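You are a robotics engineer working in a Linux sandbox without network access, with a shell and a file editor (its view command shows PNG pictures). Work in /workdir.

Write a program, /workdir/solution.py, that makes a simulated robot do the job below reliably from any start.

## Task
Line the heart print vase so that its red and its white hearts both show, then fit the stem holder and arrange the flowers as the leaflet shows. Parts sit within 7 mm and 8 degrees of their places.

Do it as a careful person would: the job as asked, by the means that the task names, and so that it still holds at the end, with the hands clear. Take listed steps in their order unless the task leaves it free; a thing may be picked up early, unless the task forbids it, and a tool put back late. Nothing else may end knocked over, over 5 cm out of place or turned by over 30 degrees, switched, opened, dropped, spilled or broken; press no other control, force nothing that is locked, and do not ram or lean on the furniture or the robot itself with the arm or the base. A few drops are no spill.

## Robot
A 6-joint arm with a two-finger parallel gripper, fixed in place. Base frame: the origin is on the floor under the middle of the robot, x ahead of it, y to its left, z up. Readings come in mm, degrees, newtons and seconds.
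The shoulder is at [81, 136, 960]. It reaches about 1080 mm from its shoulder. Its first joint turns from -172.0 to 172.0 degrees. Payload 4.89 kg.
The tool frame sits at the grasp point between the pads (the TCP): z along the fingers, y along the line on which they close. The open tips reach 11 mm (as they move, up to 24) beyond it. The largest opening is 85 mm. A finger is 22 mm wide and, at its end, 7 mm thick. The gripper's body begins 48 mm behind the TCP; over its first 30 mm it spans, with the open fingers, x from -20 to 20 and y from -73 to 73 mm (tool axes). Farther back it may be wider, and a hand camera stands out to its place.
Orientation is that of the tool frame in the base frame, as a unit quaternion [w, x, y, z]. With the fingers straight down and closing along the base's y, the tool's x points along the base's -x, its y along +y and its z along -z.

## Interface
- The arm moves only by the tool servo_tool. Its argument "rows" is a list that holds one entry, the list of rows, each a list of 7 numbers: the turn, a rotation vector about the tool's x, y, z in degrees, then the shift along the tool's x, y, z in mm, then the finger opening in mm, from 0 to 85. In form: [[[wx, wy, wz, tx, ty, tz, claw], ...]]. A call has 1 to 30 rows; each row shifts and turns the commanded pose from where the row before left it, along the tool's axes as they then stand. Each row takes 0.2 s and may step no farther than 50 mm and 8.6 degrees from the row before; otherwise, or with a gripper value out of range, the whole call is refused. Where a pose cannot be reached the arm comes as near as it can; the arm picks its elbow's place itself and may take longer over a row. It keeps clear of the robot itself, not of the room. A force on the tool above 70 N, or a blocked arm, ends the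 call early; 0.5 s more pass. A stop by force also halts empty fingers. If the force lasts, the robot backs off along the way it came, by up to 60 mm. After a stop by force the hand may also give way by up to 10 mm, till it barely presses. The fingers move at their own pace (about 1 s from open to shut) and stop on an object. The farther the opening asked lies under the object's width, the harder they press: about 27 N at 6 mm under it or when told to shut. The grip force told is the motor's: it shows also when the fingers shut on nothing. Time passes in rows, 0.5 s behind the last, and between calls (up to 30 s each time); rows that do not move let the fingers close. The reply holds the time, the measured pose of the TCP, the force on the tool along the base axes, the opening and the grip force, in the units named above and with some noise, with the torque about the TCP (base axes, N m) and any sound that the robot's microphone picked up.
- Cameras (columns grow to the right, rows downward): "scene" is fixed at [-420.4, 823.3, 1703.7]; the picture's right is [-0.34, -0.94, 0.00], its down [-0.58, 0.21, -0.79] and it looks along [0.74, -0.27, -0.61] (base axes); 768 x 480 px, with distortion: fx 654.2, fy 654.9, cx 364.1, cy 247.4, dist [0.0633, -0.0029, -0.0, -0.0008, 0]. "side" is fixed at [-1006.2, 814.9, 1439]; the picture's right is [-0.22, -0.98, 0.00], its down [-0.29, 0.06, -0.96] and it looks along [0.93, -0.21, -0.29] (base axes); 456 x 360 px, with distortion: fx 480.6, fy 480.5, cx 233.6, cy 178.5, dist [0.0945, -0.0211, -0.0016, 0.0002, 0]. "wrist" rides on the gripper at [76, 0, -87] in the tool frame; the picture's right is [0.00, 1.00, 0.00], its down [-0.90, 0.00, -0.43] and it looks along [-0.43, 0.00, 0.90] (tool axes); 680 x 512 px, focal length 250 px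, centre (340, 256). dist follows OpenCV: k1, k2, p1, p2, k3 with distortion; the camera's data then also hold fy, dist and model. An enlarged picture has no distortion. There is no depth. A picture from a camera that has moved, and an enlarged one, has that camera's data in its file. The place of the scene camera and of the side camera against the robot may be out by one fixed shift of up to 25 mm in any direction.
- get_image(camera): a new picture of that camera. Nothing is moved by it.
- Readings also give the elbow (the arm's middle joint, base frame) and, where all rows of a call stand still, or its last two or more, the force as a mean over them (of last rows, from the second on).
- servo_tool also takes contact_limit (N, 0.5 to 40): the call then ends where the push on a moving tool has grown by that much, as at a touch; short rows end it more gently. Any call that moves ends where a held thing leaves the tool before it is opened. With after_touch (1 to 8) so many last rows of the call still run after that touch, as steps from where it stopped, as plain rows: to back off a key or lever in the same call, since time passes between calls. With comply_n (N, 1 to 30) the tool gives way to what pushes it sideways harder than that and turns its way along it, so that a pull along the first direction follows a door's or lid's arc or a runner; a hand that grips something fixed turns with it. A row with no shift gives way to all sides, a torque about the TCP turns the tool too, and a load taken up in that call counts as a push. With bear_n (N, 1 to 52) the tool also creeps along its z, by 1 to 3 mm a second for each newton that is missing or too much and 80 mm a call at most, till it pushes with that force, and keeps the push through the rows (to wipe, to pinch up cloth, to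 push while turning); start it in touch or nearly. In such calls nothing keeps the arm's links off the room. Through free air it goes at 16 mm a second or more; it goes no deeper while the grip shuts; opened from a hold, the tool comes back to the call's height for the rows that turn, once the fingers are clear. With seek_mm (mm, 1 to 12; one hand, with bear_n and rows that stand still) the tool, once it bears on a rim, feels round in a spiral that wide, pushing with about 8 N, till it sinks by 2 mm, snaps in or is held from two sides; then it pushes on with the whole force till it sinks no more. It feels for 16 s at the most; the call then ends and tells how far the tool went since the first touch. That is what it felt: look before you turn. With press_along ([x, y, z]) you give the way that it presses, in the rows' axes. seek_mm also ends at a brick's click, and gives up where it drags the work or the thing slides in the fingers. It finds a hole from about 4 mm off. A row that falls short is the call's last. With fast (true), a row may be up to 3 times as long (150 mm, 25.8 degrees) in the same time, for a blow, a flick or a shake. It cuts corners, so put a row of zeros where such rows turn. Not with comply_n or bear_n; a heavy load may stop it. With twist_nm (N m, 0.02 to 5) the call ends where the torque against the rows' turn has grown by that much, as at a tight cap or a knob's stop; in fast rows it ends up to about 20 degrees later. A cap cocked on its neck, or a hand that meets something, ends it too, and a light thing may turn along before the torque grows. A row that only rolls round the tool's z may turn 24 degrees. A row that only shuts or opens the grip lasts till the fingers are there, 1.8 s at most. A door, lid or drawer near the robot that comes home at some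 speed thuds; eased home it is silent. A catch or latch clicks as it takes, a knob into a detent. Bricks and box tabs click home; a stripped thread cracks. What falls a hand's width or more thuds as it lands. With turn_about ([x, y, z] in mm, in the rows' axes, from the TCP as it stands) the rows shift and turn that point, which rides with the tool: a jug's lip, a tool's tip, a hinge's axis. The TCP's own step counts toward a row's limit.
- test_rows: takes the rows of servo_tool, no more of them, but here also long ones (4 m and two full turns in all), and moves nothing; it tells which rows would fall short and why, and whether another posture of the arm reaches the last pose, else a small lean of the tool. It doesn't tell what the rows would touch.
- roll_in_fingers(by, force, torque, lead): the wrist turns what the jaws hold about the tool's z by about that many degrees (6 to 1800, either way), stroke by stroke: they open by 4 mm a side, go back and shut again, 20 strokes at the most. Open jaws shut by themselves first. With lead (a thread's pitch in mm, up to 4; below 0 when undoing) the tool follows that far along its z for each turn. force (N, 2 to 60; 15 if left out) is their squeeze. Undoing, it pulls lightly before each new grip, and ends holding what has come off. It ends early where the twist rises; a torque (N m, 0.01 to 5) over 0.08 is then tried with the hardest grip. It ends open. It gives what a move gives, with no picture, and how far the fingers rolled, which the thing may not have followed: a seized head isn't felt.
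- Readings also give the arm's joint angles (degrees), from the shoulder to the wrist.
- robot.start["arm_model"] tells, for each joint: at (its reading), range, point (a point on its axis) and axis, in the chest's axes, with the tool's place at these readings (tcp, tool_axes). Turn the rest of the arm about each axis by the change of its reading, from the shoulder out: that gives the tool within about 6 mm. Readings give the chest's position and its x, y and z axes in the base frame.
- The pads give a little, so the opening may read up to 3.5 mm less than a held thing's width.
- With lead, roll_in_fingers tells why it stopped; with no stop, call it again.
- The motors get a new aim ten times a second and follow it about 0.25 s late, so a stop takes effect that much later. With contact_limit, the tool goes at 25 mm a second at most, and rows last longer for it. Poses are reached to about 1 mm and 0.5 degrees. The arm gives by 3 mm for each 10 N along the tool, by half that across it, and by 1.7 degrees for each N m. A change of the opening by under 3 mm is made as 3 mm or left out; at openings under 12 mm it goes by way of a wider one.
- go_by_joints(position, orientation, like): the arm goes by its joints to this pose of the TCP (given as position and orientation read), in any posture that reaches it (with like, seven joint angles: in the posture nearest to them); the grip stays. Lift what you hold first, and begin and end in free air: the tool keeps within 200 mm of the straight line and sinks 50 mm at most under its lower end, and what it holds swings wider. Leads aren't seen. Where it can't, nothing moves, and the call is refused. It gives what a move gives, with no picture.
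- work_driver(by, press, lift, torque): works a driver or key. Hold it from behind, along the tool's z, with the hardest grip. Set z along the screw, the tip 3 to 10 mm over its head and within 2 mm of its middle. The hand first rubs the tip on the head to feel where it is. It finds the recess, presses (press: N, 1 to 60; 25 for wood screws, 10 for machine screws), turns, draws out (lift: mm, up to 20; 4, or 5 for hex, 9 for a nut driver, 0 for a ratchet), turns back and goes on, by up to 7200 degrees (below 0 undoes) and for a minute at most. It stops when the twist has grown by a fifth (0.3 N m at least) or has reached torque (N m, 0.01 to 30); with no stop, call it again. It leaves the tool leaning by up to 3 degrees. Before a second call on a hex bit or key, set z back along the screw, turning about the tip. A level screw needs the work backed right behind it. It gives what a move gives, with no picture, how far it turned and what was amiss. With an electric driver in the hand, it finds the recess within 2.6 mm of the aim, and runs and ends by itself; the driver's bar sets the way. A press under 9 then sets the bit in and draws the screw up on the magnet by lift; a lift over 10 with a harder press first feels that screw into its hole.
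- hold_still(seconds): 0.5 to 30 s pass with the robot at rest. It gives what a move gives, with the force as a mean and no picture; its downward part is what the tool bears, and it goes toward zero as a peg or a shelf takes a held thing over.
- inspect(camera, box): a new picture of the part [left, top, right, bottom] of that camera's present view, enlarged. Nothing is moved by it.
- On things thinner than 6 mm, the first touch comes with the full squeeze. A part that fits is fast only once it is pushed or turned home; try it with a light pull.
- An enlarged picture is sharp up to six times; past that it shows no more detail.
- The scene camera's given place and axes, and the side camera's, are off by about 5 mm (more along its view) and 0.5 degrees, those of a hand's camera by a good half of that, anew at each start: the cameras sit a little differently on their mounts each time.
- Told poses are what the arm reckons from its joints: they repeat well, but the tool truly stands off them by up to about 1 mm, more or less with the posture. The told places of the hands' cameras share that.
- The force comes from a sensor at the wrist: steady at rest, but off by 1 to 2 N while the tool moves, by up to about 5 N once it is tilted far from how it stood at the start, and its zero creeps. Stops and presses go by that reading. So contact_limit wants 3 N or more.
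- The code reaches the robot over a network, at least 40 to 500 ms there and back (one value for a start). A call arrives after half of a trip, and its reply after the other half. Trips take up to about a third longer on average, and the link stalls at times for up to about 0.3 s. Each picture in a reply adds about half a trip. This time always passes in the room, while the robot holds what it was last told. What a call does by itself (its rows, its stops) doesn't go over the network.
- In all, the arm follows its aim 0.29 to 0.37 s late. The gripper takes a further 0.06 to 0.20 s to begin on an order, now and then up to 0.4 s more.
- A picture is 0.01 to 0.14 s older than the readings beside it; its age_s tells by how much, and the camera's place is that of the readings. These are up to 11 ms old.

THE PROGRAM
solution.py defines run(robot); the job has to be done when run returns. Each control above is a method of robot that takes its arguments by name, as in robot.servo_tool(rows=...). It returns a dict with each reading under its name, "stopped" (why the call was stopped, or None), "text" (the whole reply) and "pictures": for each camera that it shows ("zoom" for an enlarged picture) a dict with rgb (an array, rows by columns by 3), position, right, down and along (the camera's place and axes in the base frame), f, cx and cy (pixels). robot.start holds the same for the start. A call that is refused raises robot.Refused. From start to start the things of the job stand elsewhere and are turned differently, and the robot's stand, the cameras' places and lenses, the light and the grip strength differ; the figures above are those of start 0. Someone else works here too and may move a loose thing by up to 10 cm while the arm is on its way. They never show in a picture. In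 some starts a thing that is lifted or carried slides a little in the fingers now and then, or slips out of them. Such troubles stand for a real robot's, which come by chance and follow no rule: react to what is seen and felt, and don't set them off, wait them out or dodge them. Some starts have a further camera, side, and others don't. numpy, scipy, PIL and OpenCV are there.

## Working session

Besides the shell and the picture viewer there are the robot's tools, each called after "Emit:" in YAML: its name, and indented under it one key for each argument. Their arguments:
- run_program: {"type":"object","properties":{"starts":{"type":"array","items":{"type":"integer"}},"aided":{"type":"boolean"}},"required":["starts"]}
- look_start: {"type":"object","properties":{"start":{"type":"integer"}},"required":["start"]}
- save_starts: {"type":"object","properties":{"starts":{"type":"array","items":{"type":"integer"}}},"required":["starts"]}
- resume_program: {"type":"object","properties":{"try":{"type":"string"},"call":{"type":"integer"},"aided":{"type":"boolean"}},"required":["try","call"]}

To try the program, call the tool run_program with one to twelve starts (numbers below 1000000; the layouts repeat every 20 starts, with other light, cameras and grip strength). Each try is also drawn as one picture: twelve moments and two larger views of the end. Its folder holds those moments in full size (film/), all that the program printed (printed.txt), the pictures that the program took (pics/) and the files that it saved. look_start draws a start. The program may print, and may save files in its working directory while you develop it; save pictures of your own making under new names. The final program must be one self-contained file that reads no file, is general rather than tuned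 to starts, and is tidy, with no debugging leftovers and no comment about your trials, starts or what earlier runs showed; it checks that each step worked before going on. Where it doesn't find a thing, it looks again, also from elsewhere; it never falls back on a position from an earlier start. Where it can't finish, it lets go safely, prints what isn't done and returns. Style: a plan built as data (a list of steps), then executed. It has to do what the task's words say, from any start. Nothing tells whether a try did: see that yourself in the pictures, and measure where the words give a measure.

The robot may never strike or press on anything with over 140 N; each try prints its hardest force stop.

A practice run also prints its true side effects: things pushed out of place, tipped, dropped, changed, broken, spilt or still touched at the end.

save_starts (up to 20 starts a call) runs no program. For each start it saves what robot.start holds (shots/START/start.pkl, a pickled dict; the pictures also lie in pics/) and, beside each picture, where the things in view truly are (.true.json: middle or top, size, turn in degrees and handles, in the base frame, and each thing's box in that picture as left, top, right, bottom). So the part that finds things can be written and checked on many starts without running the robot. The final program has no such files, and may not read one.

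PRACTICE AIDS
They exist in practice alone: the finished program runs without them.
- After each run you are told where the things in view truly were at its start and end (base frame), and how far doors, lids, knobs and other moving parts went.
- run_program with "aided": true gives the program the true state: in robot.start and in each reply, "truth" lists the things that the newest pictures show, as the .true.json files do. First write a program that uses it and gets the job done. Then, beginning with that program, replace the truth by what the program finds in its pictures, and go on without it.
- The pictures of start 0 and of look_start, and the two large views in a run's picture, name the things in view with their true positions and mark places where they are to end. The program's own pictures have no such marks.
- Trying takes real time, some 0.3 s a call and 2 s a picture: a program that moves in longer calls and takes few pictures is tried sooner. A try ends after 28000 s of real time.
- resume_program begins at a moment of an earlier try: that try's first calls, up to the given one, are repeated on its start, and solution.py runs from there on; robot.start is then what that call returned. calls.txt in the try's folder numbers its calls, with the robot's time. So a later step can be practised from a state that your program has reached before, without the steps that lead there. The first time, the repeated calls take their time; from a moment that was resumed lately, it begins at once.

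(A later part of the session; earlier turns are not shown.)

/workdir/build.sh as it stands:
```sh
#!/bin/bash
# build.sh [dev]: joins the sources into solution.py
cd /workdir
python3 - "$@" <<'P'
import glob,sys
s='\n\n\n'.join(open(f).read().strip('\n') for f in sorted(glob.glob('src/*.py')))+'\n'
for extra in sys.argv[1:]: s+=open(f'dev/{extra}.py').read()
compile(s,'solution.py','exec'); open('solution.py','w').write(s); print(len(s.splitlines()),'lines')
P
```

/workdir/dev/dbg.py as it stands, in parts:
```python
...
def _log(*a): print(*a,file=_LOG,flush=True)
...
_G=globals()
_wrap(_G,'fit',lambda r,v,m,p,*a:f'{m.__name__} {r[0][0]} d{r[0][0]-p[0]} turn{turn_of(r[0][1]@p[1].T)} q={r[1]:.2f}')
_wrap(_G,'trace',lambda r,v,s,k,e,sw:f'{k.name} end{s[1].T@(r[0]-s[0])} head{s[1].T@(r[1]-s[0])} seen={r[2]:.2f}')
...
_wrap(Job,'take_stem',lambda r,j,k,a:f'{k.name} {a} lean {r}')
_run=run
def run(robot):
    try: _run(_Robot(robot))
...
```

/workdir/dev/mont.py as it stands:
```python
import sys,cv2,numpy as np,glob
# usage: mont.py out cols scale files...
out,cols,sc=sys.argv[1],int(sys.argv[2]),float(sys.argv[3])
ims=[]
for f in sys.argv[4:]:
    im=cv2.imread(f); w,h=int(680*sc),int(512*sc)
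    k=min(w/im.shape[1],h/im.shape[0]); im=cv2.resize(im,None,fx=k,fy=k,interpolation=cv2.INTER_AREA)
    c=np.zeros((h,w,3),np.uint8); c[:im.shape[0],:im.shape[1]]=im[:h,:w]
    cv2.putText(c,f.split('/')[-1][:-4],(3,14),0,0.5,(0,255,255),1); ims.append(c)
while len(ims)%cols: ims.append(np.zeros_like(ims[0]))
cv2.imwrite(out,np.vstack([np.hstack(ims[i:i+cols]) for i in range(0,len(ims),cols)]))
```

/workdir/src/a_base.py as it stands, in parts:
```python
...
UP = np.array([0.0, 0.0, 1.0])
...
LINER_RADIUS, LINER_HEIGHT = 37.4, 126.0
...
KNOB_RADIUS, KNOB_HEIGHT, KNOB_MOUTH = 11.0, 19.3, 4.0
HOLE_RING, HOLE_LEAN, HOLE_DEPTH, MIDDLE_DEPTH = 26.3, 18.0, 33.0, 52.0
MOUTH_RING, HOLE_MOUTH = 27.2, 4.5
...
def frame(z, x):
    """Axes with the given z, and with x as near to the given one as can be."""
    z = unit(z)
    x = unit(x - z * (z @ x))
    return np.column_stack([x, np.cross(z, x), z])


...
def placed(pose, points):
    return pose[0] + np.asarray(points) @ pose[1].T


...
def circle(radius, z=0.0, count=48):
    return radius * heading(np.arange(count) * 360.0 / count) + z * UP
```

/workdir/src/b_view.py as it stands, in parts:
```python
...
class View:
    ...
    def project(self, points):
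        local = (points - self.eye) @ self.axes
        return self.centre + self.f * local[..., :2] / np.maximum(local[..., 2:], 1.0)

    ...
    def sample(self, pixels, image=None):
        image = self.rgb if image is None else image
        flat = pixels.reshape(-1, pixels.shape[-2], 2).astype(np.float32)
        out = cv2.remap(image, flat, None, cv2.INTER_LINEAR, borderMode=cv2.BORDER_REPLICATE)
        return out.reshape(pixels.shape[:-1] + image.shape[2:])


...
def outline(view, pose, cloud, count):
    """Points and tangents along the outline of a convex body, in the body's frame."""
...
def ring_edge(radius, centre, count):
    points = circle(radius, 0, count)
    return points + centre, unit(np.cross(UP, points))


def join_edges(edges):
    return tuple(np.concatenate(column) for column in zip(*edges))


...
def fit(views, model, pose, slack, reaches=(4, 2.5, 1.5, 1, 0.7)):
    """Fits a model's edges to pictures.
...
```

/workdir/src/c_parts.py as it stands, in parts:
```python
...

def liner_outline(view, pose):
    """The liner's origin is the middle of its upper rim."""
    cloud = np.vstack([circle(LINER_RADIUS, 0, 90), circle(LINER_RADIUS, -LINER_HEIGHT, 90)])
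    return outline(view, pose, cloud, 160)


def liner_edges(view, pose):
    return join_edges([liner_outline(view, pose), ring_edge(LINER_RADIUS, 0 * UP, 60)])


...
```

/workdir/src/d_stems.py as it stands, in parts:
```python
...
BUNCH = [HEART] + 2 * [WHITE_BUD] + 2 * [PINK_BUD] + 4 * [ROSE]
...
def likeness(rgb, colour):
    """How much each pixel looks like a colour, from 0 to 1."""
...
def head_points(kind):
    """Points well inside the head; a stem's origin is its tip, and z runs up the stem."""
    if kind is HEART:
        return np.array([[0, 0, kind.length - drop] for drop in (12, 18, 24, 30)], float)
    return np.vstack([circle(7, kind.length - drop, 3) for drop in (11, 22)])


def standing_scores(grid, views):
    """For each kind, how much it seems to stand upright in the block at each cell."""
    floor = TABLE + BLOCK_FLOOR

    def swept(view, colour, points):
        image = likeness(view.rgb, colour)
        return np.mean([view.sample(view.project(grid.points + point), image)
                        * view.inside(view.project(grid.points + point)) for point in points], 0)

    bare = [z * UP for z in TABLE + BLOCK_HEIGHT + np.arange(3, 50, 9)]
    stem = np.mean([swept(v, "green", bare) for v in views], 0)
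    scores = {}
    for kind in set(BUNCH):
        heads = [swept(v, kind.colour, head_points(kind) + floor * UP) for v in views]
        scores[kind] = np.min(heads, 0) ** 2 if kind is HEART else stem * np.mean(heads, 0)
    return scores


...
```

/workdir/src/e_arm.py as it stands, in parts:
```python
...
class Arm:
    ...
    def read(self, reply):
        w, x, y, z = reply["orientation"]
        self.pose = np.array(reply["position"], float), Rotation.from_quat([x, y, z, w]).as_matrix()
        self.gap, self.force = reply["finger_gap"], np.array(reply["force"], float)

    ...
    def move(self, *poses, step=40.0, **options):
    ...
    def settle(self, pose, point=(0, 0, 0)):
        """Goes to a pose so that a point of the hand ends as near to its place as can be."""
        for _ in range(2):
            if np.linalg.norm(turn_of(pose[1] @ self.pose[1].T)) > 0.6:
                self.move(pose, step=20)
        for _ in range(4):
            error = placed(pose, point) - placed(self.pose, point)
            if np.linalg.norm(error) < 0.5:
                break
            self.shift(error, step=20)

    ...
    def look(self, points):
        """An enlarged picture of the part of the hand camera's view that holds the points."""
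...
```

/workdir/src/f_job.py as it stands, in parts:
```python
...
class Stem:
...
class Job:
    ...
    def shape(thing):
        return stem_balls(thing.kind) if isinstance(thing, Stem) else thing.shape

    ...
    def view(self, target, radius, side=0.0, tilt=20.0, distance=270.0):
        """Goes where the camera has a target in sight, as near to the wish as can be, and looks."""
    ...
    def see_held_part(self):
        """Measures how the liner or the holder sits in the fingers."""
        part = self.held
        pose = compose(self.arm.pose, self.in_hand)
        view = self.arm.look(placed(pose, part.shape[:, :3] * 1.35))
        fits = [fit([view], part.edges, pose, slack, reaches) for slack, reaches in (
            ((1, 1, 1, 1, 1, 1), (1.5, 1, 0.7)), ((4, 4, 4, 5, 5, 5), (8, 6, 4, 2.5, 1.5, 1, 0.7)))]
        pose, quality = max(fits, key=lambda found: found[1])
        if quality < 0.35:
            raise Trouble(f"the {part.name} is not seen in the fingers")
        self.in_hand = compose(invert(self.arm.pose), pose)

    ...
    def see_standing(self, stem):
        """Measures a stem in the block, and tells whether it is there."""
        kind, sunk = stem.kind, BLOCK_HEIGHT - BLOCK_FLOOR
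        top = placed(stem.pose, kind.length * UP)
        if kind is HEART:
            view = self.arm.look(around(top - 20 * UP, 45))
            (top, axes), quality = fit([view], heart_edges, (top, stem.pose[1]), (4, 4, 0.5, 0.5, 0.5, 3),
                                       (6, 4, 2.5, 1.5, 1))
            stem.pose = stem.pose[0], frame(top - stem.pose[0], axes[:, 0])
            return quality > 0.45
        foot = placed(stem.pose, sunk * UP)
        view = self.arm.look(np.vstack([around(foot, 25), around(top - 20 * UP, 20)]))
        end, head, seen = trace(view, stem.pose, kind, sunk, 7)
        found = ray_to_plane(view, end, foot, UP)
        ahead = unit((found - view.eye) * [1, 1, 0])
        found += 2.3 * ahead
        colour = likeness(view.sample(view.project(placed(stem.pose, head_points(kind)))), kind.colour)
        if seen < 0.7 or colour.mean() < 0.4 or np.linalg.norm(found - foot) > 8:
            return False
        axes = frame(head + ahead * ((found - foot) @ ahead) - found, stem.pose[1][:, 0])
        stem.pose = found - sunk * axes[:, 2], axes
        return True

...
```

```bash
cd /workdir && cut -c1-190 runs/015_start8/log.txt | grep -v 'inspect\|route' | sed -n '14,135p'
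```

```text
       > fit liner_edges [420.  788.3 892.5] d[ 0.5  0.5 -1.5] turn[0.1 0.1 0. ] q=0.83 
       > fit liner_edges [336.1 880.2 892. ] d[-1.4  0.4 -2. ] turn[ 0.3 -0.3 -0. ] q=0.81 
       > fit liner_edges [255.9 808.3 891.3] d[-1.6  0.4 -2.7] turn[ 0.3 -0.2  0. ] q=0.89 
       > fit liner_edges [313.9 677.  888.5] d[ 0.4  3.2 -5.5] turn[-0.1  0.  -0. ] q=0.50 
       > fit liner_edges [345.2 654.6 893.3] d[-0.3  0.8 -0.7] turn[ 0.   0.1 -0. ] q=0.38 
       > fit liner_edges [563.  690.2 897. ] d[-0.6  0.4  3. ] turn[ 0.  -0.2 -0. ] q=0.54 
       > fit liner_edges [552.9 570.1 893.2] d[-0.6  0.3 -0.8] turn[ 0.2 -0.1  0. ] q=0.33 
       > fit liner_edges [338.  775.2 888.8] d[ 0.5  5.4 -5.2] turn[-0.  -0.1  0. ] q=0.33 
  8   15.7 travel<view<survey                 8 [279.6 702.2 982.7] F [-0.3 -0.2  0.6] g 85.2 0.0  
 10   18.9 travel<view<survey                 8 [332.8 700.4 963.1] F [ 0.1 -0.3 -0.2] g 85.2 0.0  
 12   22.0 travel<view<survey                 7 [369.6 638.2 983.1] F [ 1.   0.6 -0.4] g 85.2 0.0  
 14   25.5 travel<view<survey                 9 [269.3 633.2 932.4] F [ 1.7  1.2 -0.3] g 85.2 0.1  
       > fit holder_edges [342.7 717.  804.8] d[ 0.5 -0.1  0.8] turn[-0.   0.   0.2] q=0.96 
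       > fit holder_edges [341.7 716.7 804.7] d[ 0.2 -0.5  0.7] turn[ 0.   0.2 -0.1] q=0.95 
       > fit holder_edges [341.  715.5 805.2] d[ 0.9 -0.9  1.2] turn[-0.   0.3  0.1] q=0.98 
       > fit holder_edges [341.8 716.9 805. ] d[-0.4 -0.9  1. ] turn[0.1 0.1 0.6] q=0.97 
       > calibrate mount [-0.8 -0.5 -0.2] [ 0.  -0.1 -0. ] holder [342.4 715.6 804.7] err 0.08 (0.5s)
 16   29.1 travel<view<find                   7 [ 511.6  627.2 1061.7] F [ 0.7  0.2 -0.2] g 85.2 0.1  
       > fit vase_edges [553.2 678.  904.8] d[-0.3  0.2 -0.2] turn[-0. -0. -0.] q=0.64 
       > fit vase_edges [553.9 676.5 905.2] d[-0.2 -0.4  0.2] turn[ 0. -0.  0.] q=0.83 
 18   31.9 travel<view<find                   5 [ 388.2  729.7 1020.3] F [ 1.4  0.  -0.3] g 85.2 0.1  
       > fit liner_edges [420.8 787.  893.8] d[ 1.3 -0.8 -0.2] turn[-0.2  0.1 -0. ] q=0.82 
       > fit liner_edges [420.9 787.  893.8] d[-0.   0.2 -0.2] turn[-0.2  0.1 -0. ] q=0.84 
 20   34.2 travel<pick<line_vase              3 [416.6 781.2 939.9] F [0.4 0.  0. ] g 85.2 0.0  
       > fit liner_edges [421.2 787.3 894.1] d[0.3 0.2 0.1] turn[0. 0. 0.] q=0.95 
       > fit liner_edges [421.1 787.2 894.2] d[-1.1 -0.4  0.2] turn[-0.1  0.1  0. ] q=0.95 
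 22   36.4 settle<pick<line_vase              1 [416.3 781.9 939.9] F [ 0.3  0.4 -0.3] g 85.2 0.0  
 23   37.6 settle<pick<line_vase              1 [417.7 782.1 939.7] F [0.7 0.1 0.2] g 85.2 0.2  
 24   38.9 settle<pick<line_vase              1 [416.3 782.  941. ] F [0.5 0.2 0. ] g 85.2 0.1  
 25   40.1 settle<pick<line_vase              1 [416.6 781.2 940. ] F [0.8 0.3 0.4] g 85.2 0.1  
 26   43.2 feel<pick<line_vase                10 [417.5 781.7 894. ] F [1.  0.6 0.3] g 85.2 0.1  
       > fit liner_edges [421.1 787.5 894.2] d[-0.1  0.2  0.2] turn[-0.  0.  0.] q=0.96 
       > fit liner_edges [421.1 787.5 894.2] d[-0.7 -1.2  0.2] turn[-0.1  0.2  0. ] q=0.97 
 28   45.0 settle<pick<line_vase              1 [416.3 781.7 895.3] F [1.1 0.5 0.2] g 85.2 0.0  
 29   46.3 settle<pick<line_vase              1 [417.4 782.6 895. ] F [ 0.9 -0.2  0.1] g 85.2 0.0  
 30   47.5 settle<pick<line_vase              1 [416.3 781.6 895.2] F [0.9 0.  0. ] g 85.2 0.1  
 31   48.8 settle<pick<line_vase              1 [416.4 781.6 895. ] F [ 1.1 -0.1  0.2] g 85.2 0.1  
 32   50.9 grip<pick<line_vase                3 [417.5 781.5 895.6] F [0.8 0.4 0.7] g 72.4 3.0  
 33   53.1 pick<line_vase                     6 [416.5 781.5 945.3] F [ 0.9  0.8 -0.4] g 72.0 2.2  
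 34   56.4 travel<line_vase                   7 [ 550.1  670.2 1057.5] F [ 0.6  0.6 -0.6] g 72.0 2.4  
       > fit liner_edges [ 555.5  678.1 1054.4] d[ 1.7  2.  -1.7] turn[-0.2  0.1  0.4] q=0.82 
       > fit liner_edges [ 553.2  675.7 1056.5] d[-0.6 -0.4  0.4] turn[0.2 0.4 2.8] q=0.46 
       > see_held_part in hand [-7.3  0.8  6.8] axis [-24.6  -0.1 -51.7] | at [ 555.5  678.1 1054.4] mid [ 555.5  678.1 1054.4] true [([554.0, 676.0, 993.0], -49.0, 0, [930.0, 1057.0])] 
 36   58.4 settle<line_vase                   1 [ 548.8  669.2 1040.5] F [0.7 0.4 0.6] g 72.0 2.3  
 37   59.7 settle<line_vase                   1 [ 549.   669.2 1039.6] F [ 0.8  0.1 -0.1] g 72.0 2.0  
 38   60.9 settle<line_vase                   1 [ 547.8  668.4 1040.2] F [ 1.2  0.6 -0.1] g 72.0 2.3  
 39   62.2 settle<line_vase                   1 [ 548.6  669.6 1040.3] F [ 0.4  0.  -0.2] g 72.0 2.7  
 40   65.2 feel<line_vase                     9 [ 547.8  668.3 1020. ] F [0.8 0.3 0. ] g 72.0 3.0  
 41   70.1 feel<line_vase                     19 [548.3 668.9 927.9] F [1.4 1.1 0.2] g 72.0 2.4  
 42   72.2 grip<let_go<line_vase              3 [548.2 668.1 927.6] F [0.8 0.4 0. ] g 84.8 0.1  
 43   74.0 let_go<line_vase                   4 [548.1 667.8 977.8] F [ 1.2  0.4 -0.6] g 85.2 0.2  
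 44   75.6 travel<view<find                   3 [ 511.7  625.  1060.4] F [ 0.9  0.5 -0.7] g 84.8 0.0  
       > fit vase_edges [553.5 676.3 905.2] d[-0.4 -0.2  0.2] turn[0.1 0.  0. ] q=0.82 
       > fit vase_edges [553.7 676.6 905.3] d[ 0.  -0.5  0.3] turn[ 0.1 -0.  -0. ] q=0.78 
       > fit liner_outline [554.4 674.9 897.6] d[ 0.5 -1.6 -0.4] turn[0.2 0.4 0. ] q=0.79 
 47   79.3 travel<view<find                   6 [312.7 655.5 961.4] F [0.9 0.4 0.3] g 84.8 0.0  
       > fit holder_edges [342.5 715.5 804.4] d[ 0.1 -0.1  0.4] turn[-0.   0.1  0.1] q=0.97 
       > fit holder_edges [342.5 715.5 804.4] d[0.3 0.1 0.4] turn[-0.   0.1  0.1] q=0.97 
 49   81.7 travel<pick<fit_holder             3 [336.7 707.4 878.5] F [0.8 0.7 0.2] g 45.2 0.0  
       > fit holder_edges [342.7 715.9 804.3] d[0.1 0.5 0.3] turn[ 0.  0. -0.] q=0.94 
       > fit holder_edges [342.7 716.  804.3] d[ 1.2 -0.1  0.3] turn[-0.   0.1  0.3] q=0.94 
 51   85.8 feel<pick<fit_holder               10 [336.7 707.1 833.3] F [0.6 0.4 0.3] g 44.8 0.0  
       > fit holder_edges [342.8 715.9 804.3] d[ 0.1 -0.   0.3] turn[ 0.1  0.  -0. ] q=0.83 
       > fit holder_edges [342.8 715.9 804.3] d[0.3 0.2 0.3] turn[0.1 0.  2.3] q=0.83 
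 53   87.9 settle<pick<fit_holder             1 [336.7 707.1 833.3] F [0.6 0.3 0.4] g 44.8 0.1  
 54   89.3 settle<pick<fit_holder             1 [338.  708.1 833.1] F [ 0.5  0.3 -0.1] g 44.8 0.1  
 55   90.5 settle<pick<fit_holder             1 [336.5 708.3 833.4] F [0.9 0.5 0. ] g 45.2 0.0  
 56   91.8 settle<pick<fit_holder             1 [336.8 707.  833.4] F [ 0.9  0.3 -0.2] g 45.2 0.0  
 57   94.1 grip<pick<fit_holder               3 [336.8 707.  833.5] F [1.5 0.8 2.2] g 21.2 31.9  
 58   96.3 pick<fit_holder                    6 [336.6 706.7 883. ] F [ 0.6  0.6 -0.5] g 21.2 31.9  
       > best_turn yaw -39 (2.1s)
 59  101.7 travel<fit_holder                  7 [549.5 666.5 994.7] F [ 1.   0.1 -0.5] g 21.2 31.7  
       > fit holder_edges [554.  676.7 966. ] d[-0.2  0.5  0.5] turn[ 0.2 -0.5 -0. ] q=0.81 
       > fit holder_edges [554.  676.7 966.1] d[-0.2  0.5  0.5] turn[ 0.3 -0.5  0. ] q=0.81 
       > see_held_part in hand [ 2.1  0.7 30.7] axis [-23.8   0.2 -52.1] | at [554.  676.7 966. ] mid [554.  676.7 966. ] true [([554.0, 676.0, 958.0], -39.0, 1, [930.0, 987.0])] 
 61  103.8 settle<fit_holder                  2 [549.8 665.1 974.7] F [ 0.9  0.2 -0.6] g 21.2 32.1  
 62  105.1 settle<fit_holder                  1 [550.6 665.  973.3] F [ 0.8  0.9 -0.4] g 21.2 32.2  
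 63  106.3 settle<fit_holder                  1 [549.5 665.1 974.1] F [ 1.5  0.7 -0.5] g 21.2 32.2  
 64  107.6 settle<fit_holder                  1 [549.5 665.  974. ] F [ 1.3  0.9 -0.8] g 21.2 32.6  
 65  110.5 feel<fit_holder                    9 [549.8 665.2 954.7] F [ 1.2  0.7 -0.8] g 21.2 32.0  
 66  111.7 settle<fit_holder                  1 [549.6 666.3 951.3] F [ 1.2  0.3 -0.4] g 21.2 32.3  
 67  113.0 settle<fit_holder                  1 [548.7 666.3 951.1] F [ 1.3  0.  -0.3] g 21.2 31.5  
 68  115.5 feel<fit_holder                    7 [548.7 666.3 940.8] F [0.7 0.6 0.6] g 21.2 31.3 stopped in row 7: the force on the tool changed by as much as was aske 
 69  117.6 grip<let_go<fit_holder             3 [548.7 666.3 940.8] F [0.9 0.8 0.4] g 45.6 0.0  
 70  119.4 let_go<fit_holder                  4 [548.5 666.  985.2] F [ 1.1  0.5 -0.6] g 45.6 0.1  
 71  121.0 travel<view<find                   3 [ 511.1  625.2 1068.4] F [ 0.2  0.  -0.5] g 85.2 0.0  
       > fit holder_edges [553.  675.8 911.7] d[-0.1 -0.5  0.5] turn[-0.   0.1  0.1] q=0.91 
       > fit holder_edges [553.  675.8 911.7] d[0.9 0.4 0.5] turn[-0.  -0.   0.6] q=0.92 
 73  123.9 travel<view<find_stems             5 [ 529.9  437.3 1055. ] F [0.5 0.7 0.1] g 85.2 0.0  
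 75  127.1 travel<view<find_stems             7 [ 605.9  367.2 1055.7] F [0.9 0.9 0. ] g 85.2 0.0  
       > find_block [653.5 494.3 763. ] yaw -52 w0.72 p0.91 w1.00 r0.41 p0.59 r0.80 r0.83 h1.00 r0.89 (0.8s)
 77  131.3 travel<take_stem<plant             5 [ 698.9  529.2 1005.4] F [0.5 0.1 0.5] g 64.4 0.1  
       > fit heart_edges [704.8 531.  964.5] d[ 2.4 -1.5  0.5] turn[-0.1  0.5  3.3] q=0.85 
 79  134.0 settle<take_stem<plant             1 [ 701.   528.  1004.4] F [0.6 0.  0.6] g 64.4 0.1  
 80  135.3 settle<take_stem<plant             1 [ 701.   528.  1004.3] F [ 0.4  0.3 -0.2] g 64.4 0.2  
 81  136.6 settle<take_stem<plant             1 [ 700.9  527.9 1005.5] F [ 0.7  0.1 -0.1] g 64.4 0.0  
 82  137.8 settle<take_stem<plant             1 [ 701.   527.9 1005.5] F [0.5 0.6 0. ] g 64.4 0.1  
 83  139.2 settle<take_stem<plant             1 [ 701.2  526.9 1004.6] F [1.  0.6 0.1] g 64.4 0.1  
 84  142.2 feel<take_stem<plant               10 [700.8 526.8 959.2] F [ 1.1  0.2 -0.1] g 64.4 0.1  
 85  143.4 settle<take_stem<plant             1 [700.8 527.7 960.3] F [1.2 0.1 0. ] g 64.4 0.1  
 86  145.7 grip<take_stem<plant               3 [700.6 527.8 960.5] F [ 1.1 -0.1  2.5] g 49.6 18.7  
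 87  148.1 take_stem<plant                    7 [ 701.4  527.6 1011.4] F [ 1.1  0.8 -0.4] g 49.6 18.6  
       > take_stem heart pick None lean 25 
 88  152.1 travel<plant                       12 [ 437.4  644.7 1144.6] F [ 0.9  0.8 -0.2] g 49.6 18.5  
       > trace heart pick end[-1.2 -0.  -3.1] head[ -0.7  -0.  186. ] seen=1.00 
       > see_held_stem in hand [ 78.4   1.4 181.3] axis [-24.1  -0.3 -52. ] | at [440.  650.9 947.2] mid [ 440.2  650.  1047.6] true [([442.0, 651.0, 1048.0], -42.0, 0, [947.0, 1149.0])] 
 90  154.5 travel<plant                       3 [ 550.7  671.2 1142.4] F [ 1.1  0.6 -0.7] g 49.6 19.1  
       > fit holder_edges [552.8 675.7 912.1] d[-0.2 -0.1  0.9] turn[-0.   0.   0.1] q=0.86 
       > fit holder_edges [552.8 675.7 912.1] d[0.8 0.1 0.9] turn[-0.  -0.   0.5] q=0.86 
 92  156.5 settle<plant                       1 [ 549.6  672.  1133.8] F [0.9 0.9 0.4] g 49.6 18.7  
 93  159.1 feel<plant                         8 [ 549.5  672.4 1120.1] F [ 0.9  0.3 -0.2] g 49.6 19.5  
 94  162.7 feel<plant                         17 [ 549.7  671.7 1090.9] F [0.9 0.7 1.2] g 49.6 19.5 stopped in row 13: the force on the tool changed by as much as was ask 
 95  164.9 plant                              6 [ 550.2  671.6 1142.6] F [ 0.9  0.5 -0.4] g 49.6 19.1  
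 96  166.6 travel<plant                       3 [ 438.7  646.8 1144.6] F [ 0.8  0.4 -0.1] g 49.6 18.9  
       > trace heart pick end[ 0.   0.  -4.4] head[  0.2   0.  186. ] seen=1.00 
       > see_held_stem in hand [ 78.9   1.4 181.1] axis [-24.3  -0.4 -51.9] | at [441.2 650.4 947.1] mid [ 441.5  650.7 1047.6] true [([443.0, 652.0, 1048.0], -42.0, 1, [947.0, 1149.0])] 
 98  168.9 travel<plant                       3 [ 550.   670.7 1143.3] F [ 0.7  0.1 -0.1] g 49.6 18.7  
       > fit holder_edges [553.4 675.1 912.3] d[ 0.6 -0.5  1.1] turn[-0.1  0.  -0. ] q=0.89 
       > fit holder_edges [553.4 675.1 912.3] d[ 0.8 -0.3  1.1] turn[-0.1  0.   0.3] q=0.89 
100  171.0 settle<plant                       1 [ 549.7  670.6 1134. ] F [1.2 1.  0. ] g 49.6 18.4  
101  173.6 feel<plant                         8 [ 550.2  671.5 1119.4] F [ 0.9  0.6 -0.1] g 49.6 19.0  
102  177.1 feel<plant                         17 [ 550.2  671.1 1090.8] F [0.7 0.5 0.6] g 49.6 18.5 stopped in row 13: the force on the tool changed by as much as was ask 
```

```bash
cd /workdir && sed -i 's/26.3, 18.0, 33.0, 52.0/26.3, 18.0, 33.0, 38.0/' src/a_base.py && sed -i 's/        for _ in range(4):\n            error/XX/' src/e_arm.py && python3 - <<'E'
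s=open('/workdir/src/e_arm.py').read()
s=s.replace('''        for _ in range(4):
            error = placed(pose, point) - placed(self.pose, point)
            if np.linalg.norm(error) < 0.5:
                break''','''        for near in (0.6, 0.7, 0.8, 1.0):
            error = placed(pose, point) - placed(self.pose, point)
            if np.linalg.norm(error) < near:
                break''').replace("> 0.6:\n                self.move(pose","> 0.7:\n                self.move(pose")
open('/workdir/src/e_arm.py','w').write(s)
E
grep -n 'inspect' runs/015_start8/calls.txt | head -20 | tr '\n' ' '; ls runs/015_start8/pics | grep zoom.png | tr '\n' ' '; python3 dev/mont.py v/a.png 3 0.7 $(ls runs/015_start8/pics/*zoom.png | sed -n '11,14p;17,18p')
```

```text
3:3 3.7 s inspect 5:5 6.6 s inspect 7:7 9.4 s inspect 9:9 16.1 s inspect 11:11 19.4 s inspect 13:13 22.5 s inspect 15:15 25.9 s inspect 17:17 29.6 s inspect 19:19 32.4 s inspect 21:21 34.7 s inspect 27:27 43.6 s inspect 35:35 56.8 s inspect 45:45 76.1 s inspect 46:46 76.8 s inspect 48:48 79.7 s inspect 50:50 82.3 s inspect 52:52 86.3 s inspect 60:60 102.1 s inspect 72:72 121.5 s inspect 74:74 124.4 s inspect 003_zoom.png 006_zoom.png 008_zoom.png 011_zoom.png 013_zoom.png 016_zoom.png 018_zoom.png 021_zoom.png 023_zoom.png 026_zoom.png 033_zoom.png 043_zoom.png 056_zoom.png 057_zoom.png 060_zoom.png 062_zoom.png 065_zoom.png 075_zoom.png 089_zoom.png 092_zoom.png 094_zoom.png 097_zoom.png 110_zoom.png 112_zoom.png 120_zoom.png 122_zoom.png 129_zoom.png 132_zoom.png 140_zoom.png 142_zoom.png 150_zoom.png 152_zoom.png 161_zoom.png 164_zoom.png 
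```

View /workdir/v/a.png

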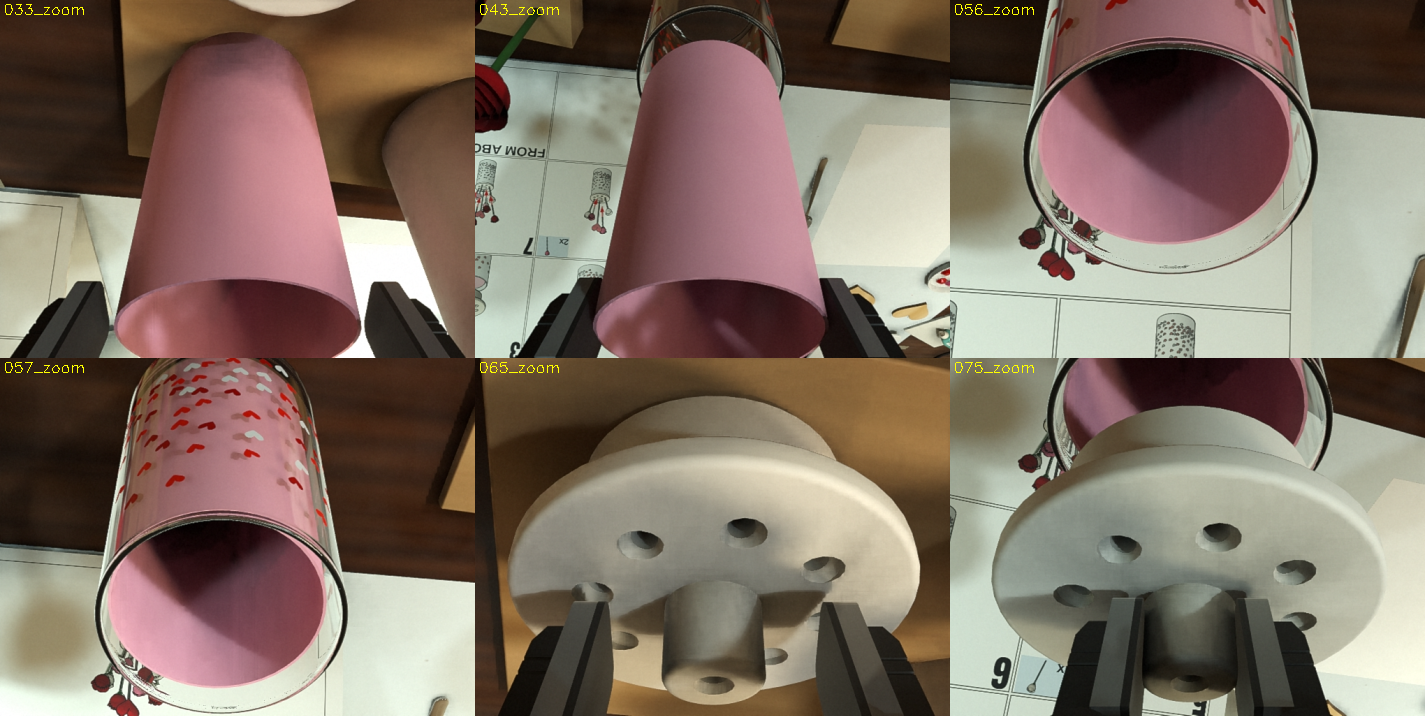

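```bash
cd /workdir && python3 - <<'E'
s=open('/workdir/src/c_parts.py').read()
s=s.replace('''def liner_outline(view, pose):
    """The liner's origin is the middle of its upper rim."""
    cloud = np.vstack([circle(LINER_RADIUS, 0, 90), circle(LINER_RADIUS, -LINER_HEIGHT, 90)])
    return outline(view, pose, cloud, 160)


def liner_edges(view, pose):
    return join_edges([liner_outline(view, pose), ring_edge(LINER_RADIUS, 0 * UP, 60)])
''','''def liner_outline(view, pose, width=2 * LINER_RADIUS):
    """The liner's origin is the middle of its upper rim; a grip narrows it along its y."""
    cloud = np.vstack([circle(LINER_RADIUS, 0, 90), circle(LINER_RADIUS, -LINER_HEIGHT, 90)])
    return outline(view, pose, cloud * [1, width / (2 * LINER_RADIUS), 1], 160)


def liner_edges(view, pose, width=2 * LINER_RADIUS):
    rim, tangents = ring_edge(LINER_RADIUS, 0 * UP, 60)
    return join_edges([liner_outline(view, pose, width),
                       (rim * [1, width / (2 * LINER_RADIUS), 1], tangents)])
''')
open('/workdir/src/c_parts.py','w').write(s)
s=open('/workdir/src/f_job.py').read()
s=s.replace('''        view = self.arm.look(placed(pose, part.shape[:, :3] * 1.35))
        fits = [fit([view], part.edges, pose,''','''        view = self.arm.look(placed(pose, part.shape[:, :3] * 1.35))
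        edges = part.edges
        if part is self.liner:
            pose = pose[0], frame(pose[1][:, 2], self.arm.pose[1][:, 0])
            edges = partial(liner_edges, width=self.arm.gap)
        fits = [fit([view], edges, pose,''')
open('/workdir/src/f_job.py','w').write(s)
s=open('/workdir/dev/dbg.py').read()
s=s.replace("{m.__name__}","{getattr(m,\"func\",m).__name__}")
open('/workdir/dev/dbg.py','w').write(s)
E
./build.sh dbg
```

```text
1327 lines
```

Emit:
run_program:
  starts: [8]
  aided: true

```text
start 8: the program ran to its end; ended at 227 s after 128 calls; force stops 0; side effects: none; picture: runs/016_start8/film.png
truly, at the start (base frame, mm): heart print vase middle [554.0, 676.0, 833.0], turned 59.0 degrees; pink card liner middle [421.0, 787.0, 831.0], turned -48.0 degrees; stem holder middle [343.0, 716.0, 796.0], turned -48.0 degrees; heart pick middle [705.0, 533.0, 864.0], turned -52.0 degrees; red rose middle [657.0, 592.0, 847.0], turned -52.0 degrees; white rosebud middle [560.0, 515.0, 831.0], turned -52.0 degrees; red rose middle [750.0, 475.0, 847.0], turned -52.0 degrees; pink rosebud middle [606.0, 456.0, 830.0], turned -52.0 degrees; red rose middle [609.0, 555.0, 848.0], turned -52.0 degrees; white rosebud middle [653.0, 398.0, 830.0], turned -52.0 degrees; red rose middle [700.0, 436.0, 848.0], turned -52.0 degrees; pink rosebud middle [654.0, 495.0, 831.0], turned -52.0 degrees; red card liner middle [258.0, 806.0, 831.0], turned -48.0 degrees
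truly, at the end (base frame, mm): heart print vase middle [553.0, 676.0, 833.0], turned 60.0 degrees; pink card liner middle [553.0, 676.0, 836.0], turned -48.0 degrees; stem holder middle [554.0, 676.0, 903.0], turned -39.0 degrees; heart pick middle [555.0, 675.0, 994.0], turned -41.0 degrees; red rose middle [657.0, 592.0, 847.0], turned -52.0 degrees; white rosebud middle [560.0, 515.0, 831.0], turned -52.0 degrees; red rose middle [750.0, 475.0, 847.0], turned -52.0 degrees; pink rosebud middle [606.0, 457.0, 830.0], turned -52.0 degrees; red rose middle [609.0, 555.0, 848.0], turned -52.0 degrees; white rosebud middle [652.0, 398.0, 830.0], turned -52.0 degrees; red rose middle [700.0, 436.0, 848.0], turned -52.0 degrees; pink rosebud middle [654.0, 495.0, 831.0], turned -52.0 degrees; stem block middle [655.0, 495.0, 780.0], turned -52.0 degrees; leaflet middle [771.0, 700.0, 893.0], turned -45.0 degrees; liner board middle [340.0, 797.0, 764.0], turned -48.0 degrees; red card liner middle [258.0, 806.0, 831.0], turned -48.0 degrees
truly, parts that move: butterfly box flap turns from 0 (shut) to 95 (open) degrees: -0 at the start, -0 to -0 on the way, -0 at the end
Could not put a white rosebud in the hole at 45 degrees: no white rosebud could be taken.
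Not done: put a white rosebud in the hole at 45 degrees; put a white rosebud in the hole at 225 degrees; put a pink rosebud in the hole at 135 degrees; put a pink rosebud in the hole at 315 degrees; put a red rose in the hole at 90 degrees; put a red rose in the hole at 0 degrees; put a red rose in the hole at 180 degrees; put a red rose in the hole at 270 degrees; take the hand clear
```

```bash
cd /workdir; grep 'see_held' runs/016_start8/log.txt | cut -c1-200; cut -c1-170 runs/016_start8/log.txt | grep -v 'inspect\|route' | tail -52 | head -24; python3 dev/mont.py v/a.png 3 0.6 $(ls runs/016_start8/pics/*zoom.png | tail -16 | head -6)
```

```text
 30        look<see_held_part<line_vase       inspect [182, 103, 505, 346]
       > see_held_part in hand [-5.7  0.5  4.2] axis [-24.9   0.2 -51.6] | at [ 554.4  676.9 1056.7] mid [ 554.4  676.9 1056.7] true [([554.0, 677.0, 994.0], -49.0, 0, [930.0, 1057.0])] 
 52        look<see_held_part<fit_holder      inspect [240, 179, 444, 333]
       > see_held_part in hand [ 3.2  0.4 30.6] axis [-24.1   0.3 -52. ] | at [553.8 676.4 966.1] mid [553.8 676.4 966.1] true [([554.0, 676.0, 958.0], -39.0, 0, [930.0, 986.0])] 
 79        look<see_held_stem<plant           inspect [257, 119, 427, 247]
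       > see_held_stem in hand [ 78.6   1.9 180.3] axis [-24.2  -0.3 -51.9] | at [442.8 651.2 945.3] mid [ 443.   650.8 1045.8] true [([445.0, 651.0, 1046.0], -41.0, 0, [945.0, 1147.0])] 
 77  137.6 take_stem<plant                    7 [ 701.7  527.1 1010.9] F [ 0.5  0.6 -0.5] g 49.6 19.0  
       > take_stem heart pick None lean 25 
 78  142.4 travel<plant                       12 [ 440.9  645.9 1141.9] F [0.6 0.3 0. ] g 49.6 19.1  
       > trace heart pick end[-1.7 -0.  -3.2] head[ -0.7  -0.  186. ] seen=1.00 
       > see_held_stem in hand [ 78.6   1.9 180.3] axis [-24.2  -0.3 -51.9] | at [442.8 651.2 945.3] mid [ 443.   650.8 1045.8] true [([445.0, 651.0, 1046.0], -41.0, 0, [
 80  145.6 travel<plant                       3 [ 549.6  672.1 1141.3] F [0.9 0.5 0.2] g 49.6 18.9  
       > fit holder_edges [553.8 676.5 912.1] d[-0.3 -0.   1. ] turn[-0.1  0.   0.1] q=0.87 
       > fit holder_edges [553.8 676.4 912.2] d[0.6 0.1 1.1] turn[-0.  -0.   0.4] q=0.86 
 82  147.6 settle<plant                       1 [ 550.6  671.  1133.4] F [0.7 0.7 0.1] g 49.6 18.8  
 83  149.0 settle<plant                       1 [ 549.9  672.2 1133.2] F [ 1.1  0.5 -0.1] g 49.6 18.9  
 84  151.4 feel<plant                         7 [ 550.   672.1 1119.4] F [1.  0.8 0.3] g 49.6 18.8  
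 85  154.9 feel<plant                         12 [ 550.4  671.9 1089.8] F [0.6 0.7 0.7] g 49.6 19.1 stopped in row 12: the force on the tool changed by as much as was ask
 86  157.0 grip<let_go<plant                  3 [ 550.3  671.9 1089.8] F [0.9 0.4 0.3] g 60.0 0.0  
 87  158.8 let_go<plant                       4 [ 550.   671.9 1134.1] F [ 1.2  0.3 -0.1] g 60.0 0.1  
 88  162.3 travel<take_stem<plant             9 [549.6 510.3 938.2] F [1.2 0.6 0.2] g 45.2 0.0  
       > trace white rosebud end[ 0.7 -0.1 35.1] head[  2.   -0.2 123. ] seen=0.99 
 90  164.2 settle<take_stem<plant             1 [552.3 508.5 938.1] F [1.3 0.9 0. ] g 45.2 0.2  
 91  165.4 settle<take_stem<plant             1 [552.2 508.6 938. ] F [ 1.4  0.9 -0.2] g 45.2 0.1  
 92  168.5 feel<take_stem<plant               10 [552.1 508.6 892.3] F [ 1.3  0.7 -0.2] g 45.2 0.0  
       > trace white rosebud end[-0.5  0.  35.6] head[  0.2  -0.  123. ] seen=0.99 
 94  170.5 take_stem<plant                    2 [552.2 508.5 937.3] F [ 1.4  0.4 -0.2] g 45.2 0.0  
 95  172.4 travel<view<find_stems             4 [ 529.4  436.2 1055.3] F [1.  0.8 0.2] g 85.2 0.1  
 97  175.5 travel<view<find_stems             7 [ 605.8  365.3 1055.1] F [1.  0.7 0. ] g 85.2 0.1  
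       > find_block [653.5 494.3 763. ] yaw -52 w0.70 p0.91 w0.99 r0.38 p0.56 r0.88 r0.81 r0.88 (0.6s)
```

View /workdir/v/a.png

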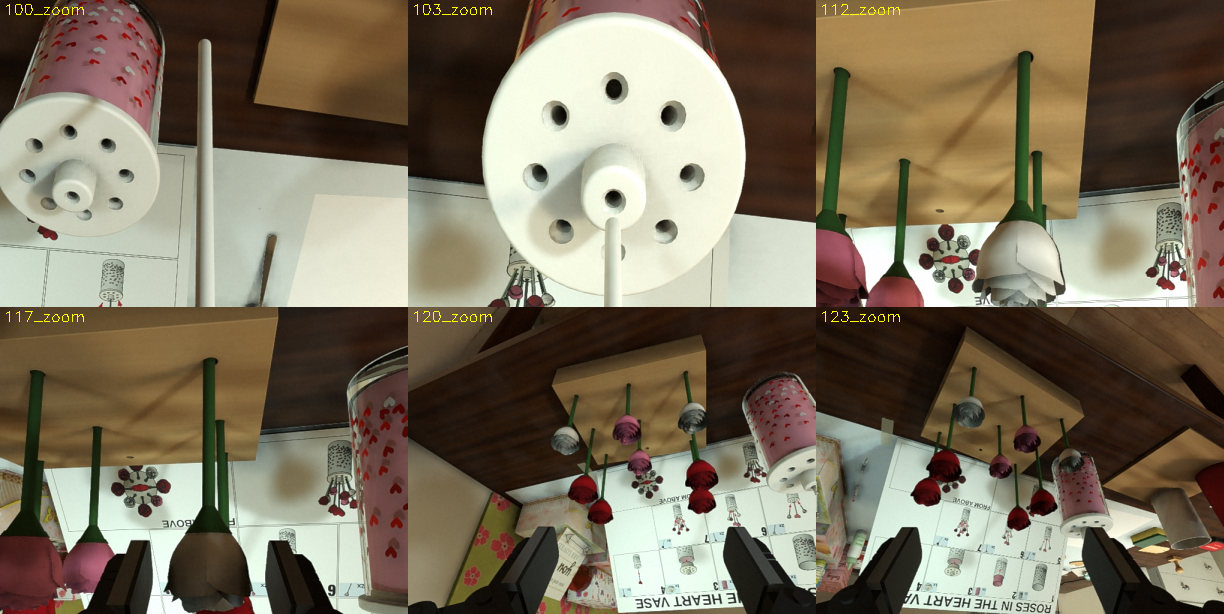

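```bash
cd /workdir && python3 - <<'E'
s=open('/workdir/src/f_job.py').read()
s=s.replace('''        colour = likeness(view.sample(view.project(placed(stem.pose, head_points(kind)))), kind.colour)
        if seen < 0.7 or colour.mean() < 0.4 or np.linalg.norm(found - foot) > 8:''','''        if seen < 0.7 or head_colour(view, stem.pose, kind) != kind.colour or np.linalg.norm(found - foot) > 8:''')
open('/workdir/src/f_job.py','w').write(s)
s=open('/workdir/src/d_stems.py').read()
s=s.replace('''def standing_scores''','''def head_colour(view, pose, kind):
    """A white head takes on the hue of what lights it, so it is told by not being red or pink."""
    rgb = view.sample(view.project(placed(pose, head_points(kind))))
    shares = {"red": likeness(rgb, "red").mean(), "pink": likeness(rgb, "pink").mean(), "white": 0.3}
    return max(shares, key=shares.get)


def standing_scores''')
open('/workdir/src/d_stems.py','w').write(s)
s=open('/workdir/dev/dbg.py').read()
s=s.replace('''_run=run
''','''_T0=_time.time()
def _state(j):
    d={k:v for k,v in j.__dict__.items() if k not in('robot','arm')}
    def enc(v):
        if isinstance(v,Part): return ('part',v.name,{k:x for k,x in v.__dict__.items() if k not in('edges','guesses')})
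        if isinstance(v,Stem): return ('stem',v.kind.name,{k:x for k,x in v.__dict__.items() if k!='kind'})
        if isinstance(v,list): return ('list',[enc(x) for x in v])
        return ('raw',v)
    return {k:enc(v) for k,v in d.items()},j.arm.mount,j.arm.opening
def _restore(j,st):
    def dec(e,old=None):
        if e[0]=='part': old.__dict__.update(e[2]); return old
        if e[0]=='stem': x=Stem({k.name:k for k in BUNCH}[e[1]],None); x.__dict__.update(e[2]); return x
        if e[0]=='list': return [dec(x) for x in e[1]]
        return e[1]
    for k,e in st[0].items(): setattr(j,k,dec(e,getattr(j,k,None)))
    j.arm.mount,j.arm.opening=st[1:]
_RESUME=[None]
def _step(i,f):
    def w(j,*a):
        if _RESUME[0] is not None: _restore(j,_pk.loads(_RESUME[0])); _RESUME[0]=None
        if j.held is None: _pk.dump(_state(j),open(f'state{i}.pkl','wb'))
        _log(f'=== step {i} {f.__name__} {[getattr(x,"name",x) for x in a]} after call {_N[0]} wall {_time.time()-_T0:.0f}s cpu {_time.process_time():.0f}s')
        return f(j,*a)
    return w
PLAN=[(n,_step(i,f),a) for i,(n,f,a) in enumerate(PLAN)]
_run=run
''')
open('/workdir/dev/dbg.py','w').write(s)
E
cat > resume.sh <<'E'
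#!/bin/bash
# resume.sh RUN STEP : builds a dev solution that goes on from that step
cd /workdir
python3 - "$@" <<'P'
import sys,glob
d=glob.glob(f'runs/{sys.argv[1]}*')[0]; k=int(sys.argv[2])
open('dev/res.py','w').write(f"_RESUME[0]={open(f'{d}/state{k}.pkl','rb').read()!r}\nPLAN=PLAN[{k}:]\n")
print(d,[l for l in open(d+'/log.txt') if l.startswith(f'=== step {k} ')][0])
P
./build.sh dbg res
E
chmod +x resume.sh; ./build.sh dbg
```

```text
1359 lines
```

Emit:
run_program:
  starts: [8]
  aided: true

```text
start 8: the program ran to its end; ended at 315 s after 168 calls; force stops 0; side effects: stem is still touched; picture: runs/017_start8/film.png
truly, at the start (base frame, mm): heart print vase middle [554.0, 676.0, 833.0], turned 59.0 degrees; pink card liner middle [421.0, 787.0, 831.0], turned -48.0 degrees; stem holder middle [343.0, 716.0, 796.0], turned -48.0 degrees; heart pick middle [705.0, 533.0, 864.0], turned -52.0 degrees; red rose middle [657.0, 592.0, 847.0], turned -52.0 degrees; white rosebud middle [560.0, 515.0, 831.0], turned -52.0 degrees; red rose middle [750.0, 475.0, 847.0], turned -52.0 degrees; pink rosebud middle [606.0, 456.0, 830.0], turned -52.0 degrees; red rose middle [609.0, 555.0, 848.0], turned -52.0 degrees; white rosebud middle [653.0, 398.0, 830.0], turned -52.0 degrees; red rose middle [700.0, 436.0, 848.0], turned -52.0 degrees; pink rosebud middle [654.0, 495.0, 831.0], turned -52.0 degrees; red card liner middle [258.0, 806.0, 831.0], turned -48.0 degrees
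truly, at the end (base frame, mm): heart print vase middle [554.0, 676.0, 833.0], turned 59.0 degrees; pink card liner middle [553.0, 676.0, 836.0], turned -50.0 degrees; stem holder middle [553.0, 676.0, 903.0], turned -40.0 degrees; heart pick middle [553.0, 679.0, 994.0], turned -41.0 degrees; red rose middle [657.0, 592.0, 847.0], turned -52.0 degrees; white rosebud middle [591.0, 679.0, 944.0], turned 42.0 degrees; red rose middle [750.0, 475.0, 847.0], turned -52.0 degrees; pink rosebud middle [549.0, 714.0, 944.0], turned -106.0 degrees; red rose middle [610.0, 555.0, 898.0], turned -51.0 degrees; white rosebud middle [515.0, 671.0, 944.0], turned -66.0 degrees; red rose middle [700.0, 436.0, 848.0], turned -52.0 degrees; pink rosebud middle [555.0, 638.0, 944.0], turned 22.0 degrees; stem block middle [655.0, 495.0, 780.0], turned -52.0 degrees; leaflet middle [771.0, 700.0, 893.0], turned -45.0 degrees; liner board middle [340.0, 797.0, 764.0], turned -48.0 degrees; white card liner middle [338.0, 879.0, 831.0], turned -48.0 degrees
truly, parts that move: butterfly box flap turns from 0 (shut) to 95 (open) degrees: -0 at the start, -0 to -0 on the way, -0 at the end
Could not put a red rose in the hole at 90 degrees: no clear way was found.
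Not done: put a red rose in the hole at 90 degrees; put a red rose in the hole at 0 degrees; put a red rose in the hole at 180 degrees; put a red rose in the hole at 270 degrees; take the hand clear
```

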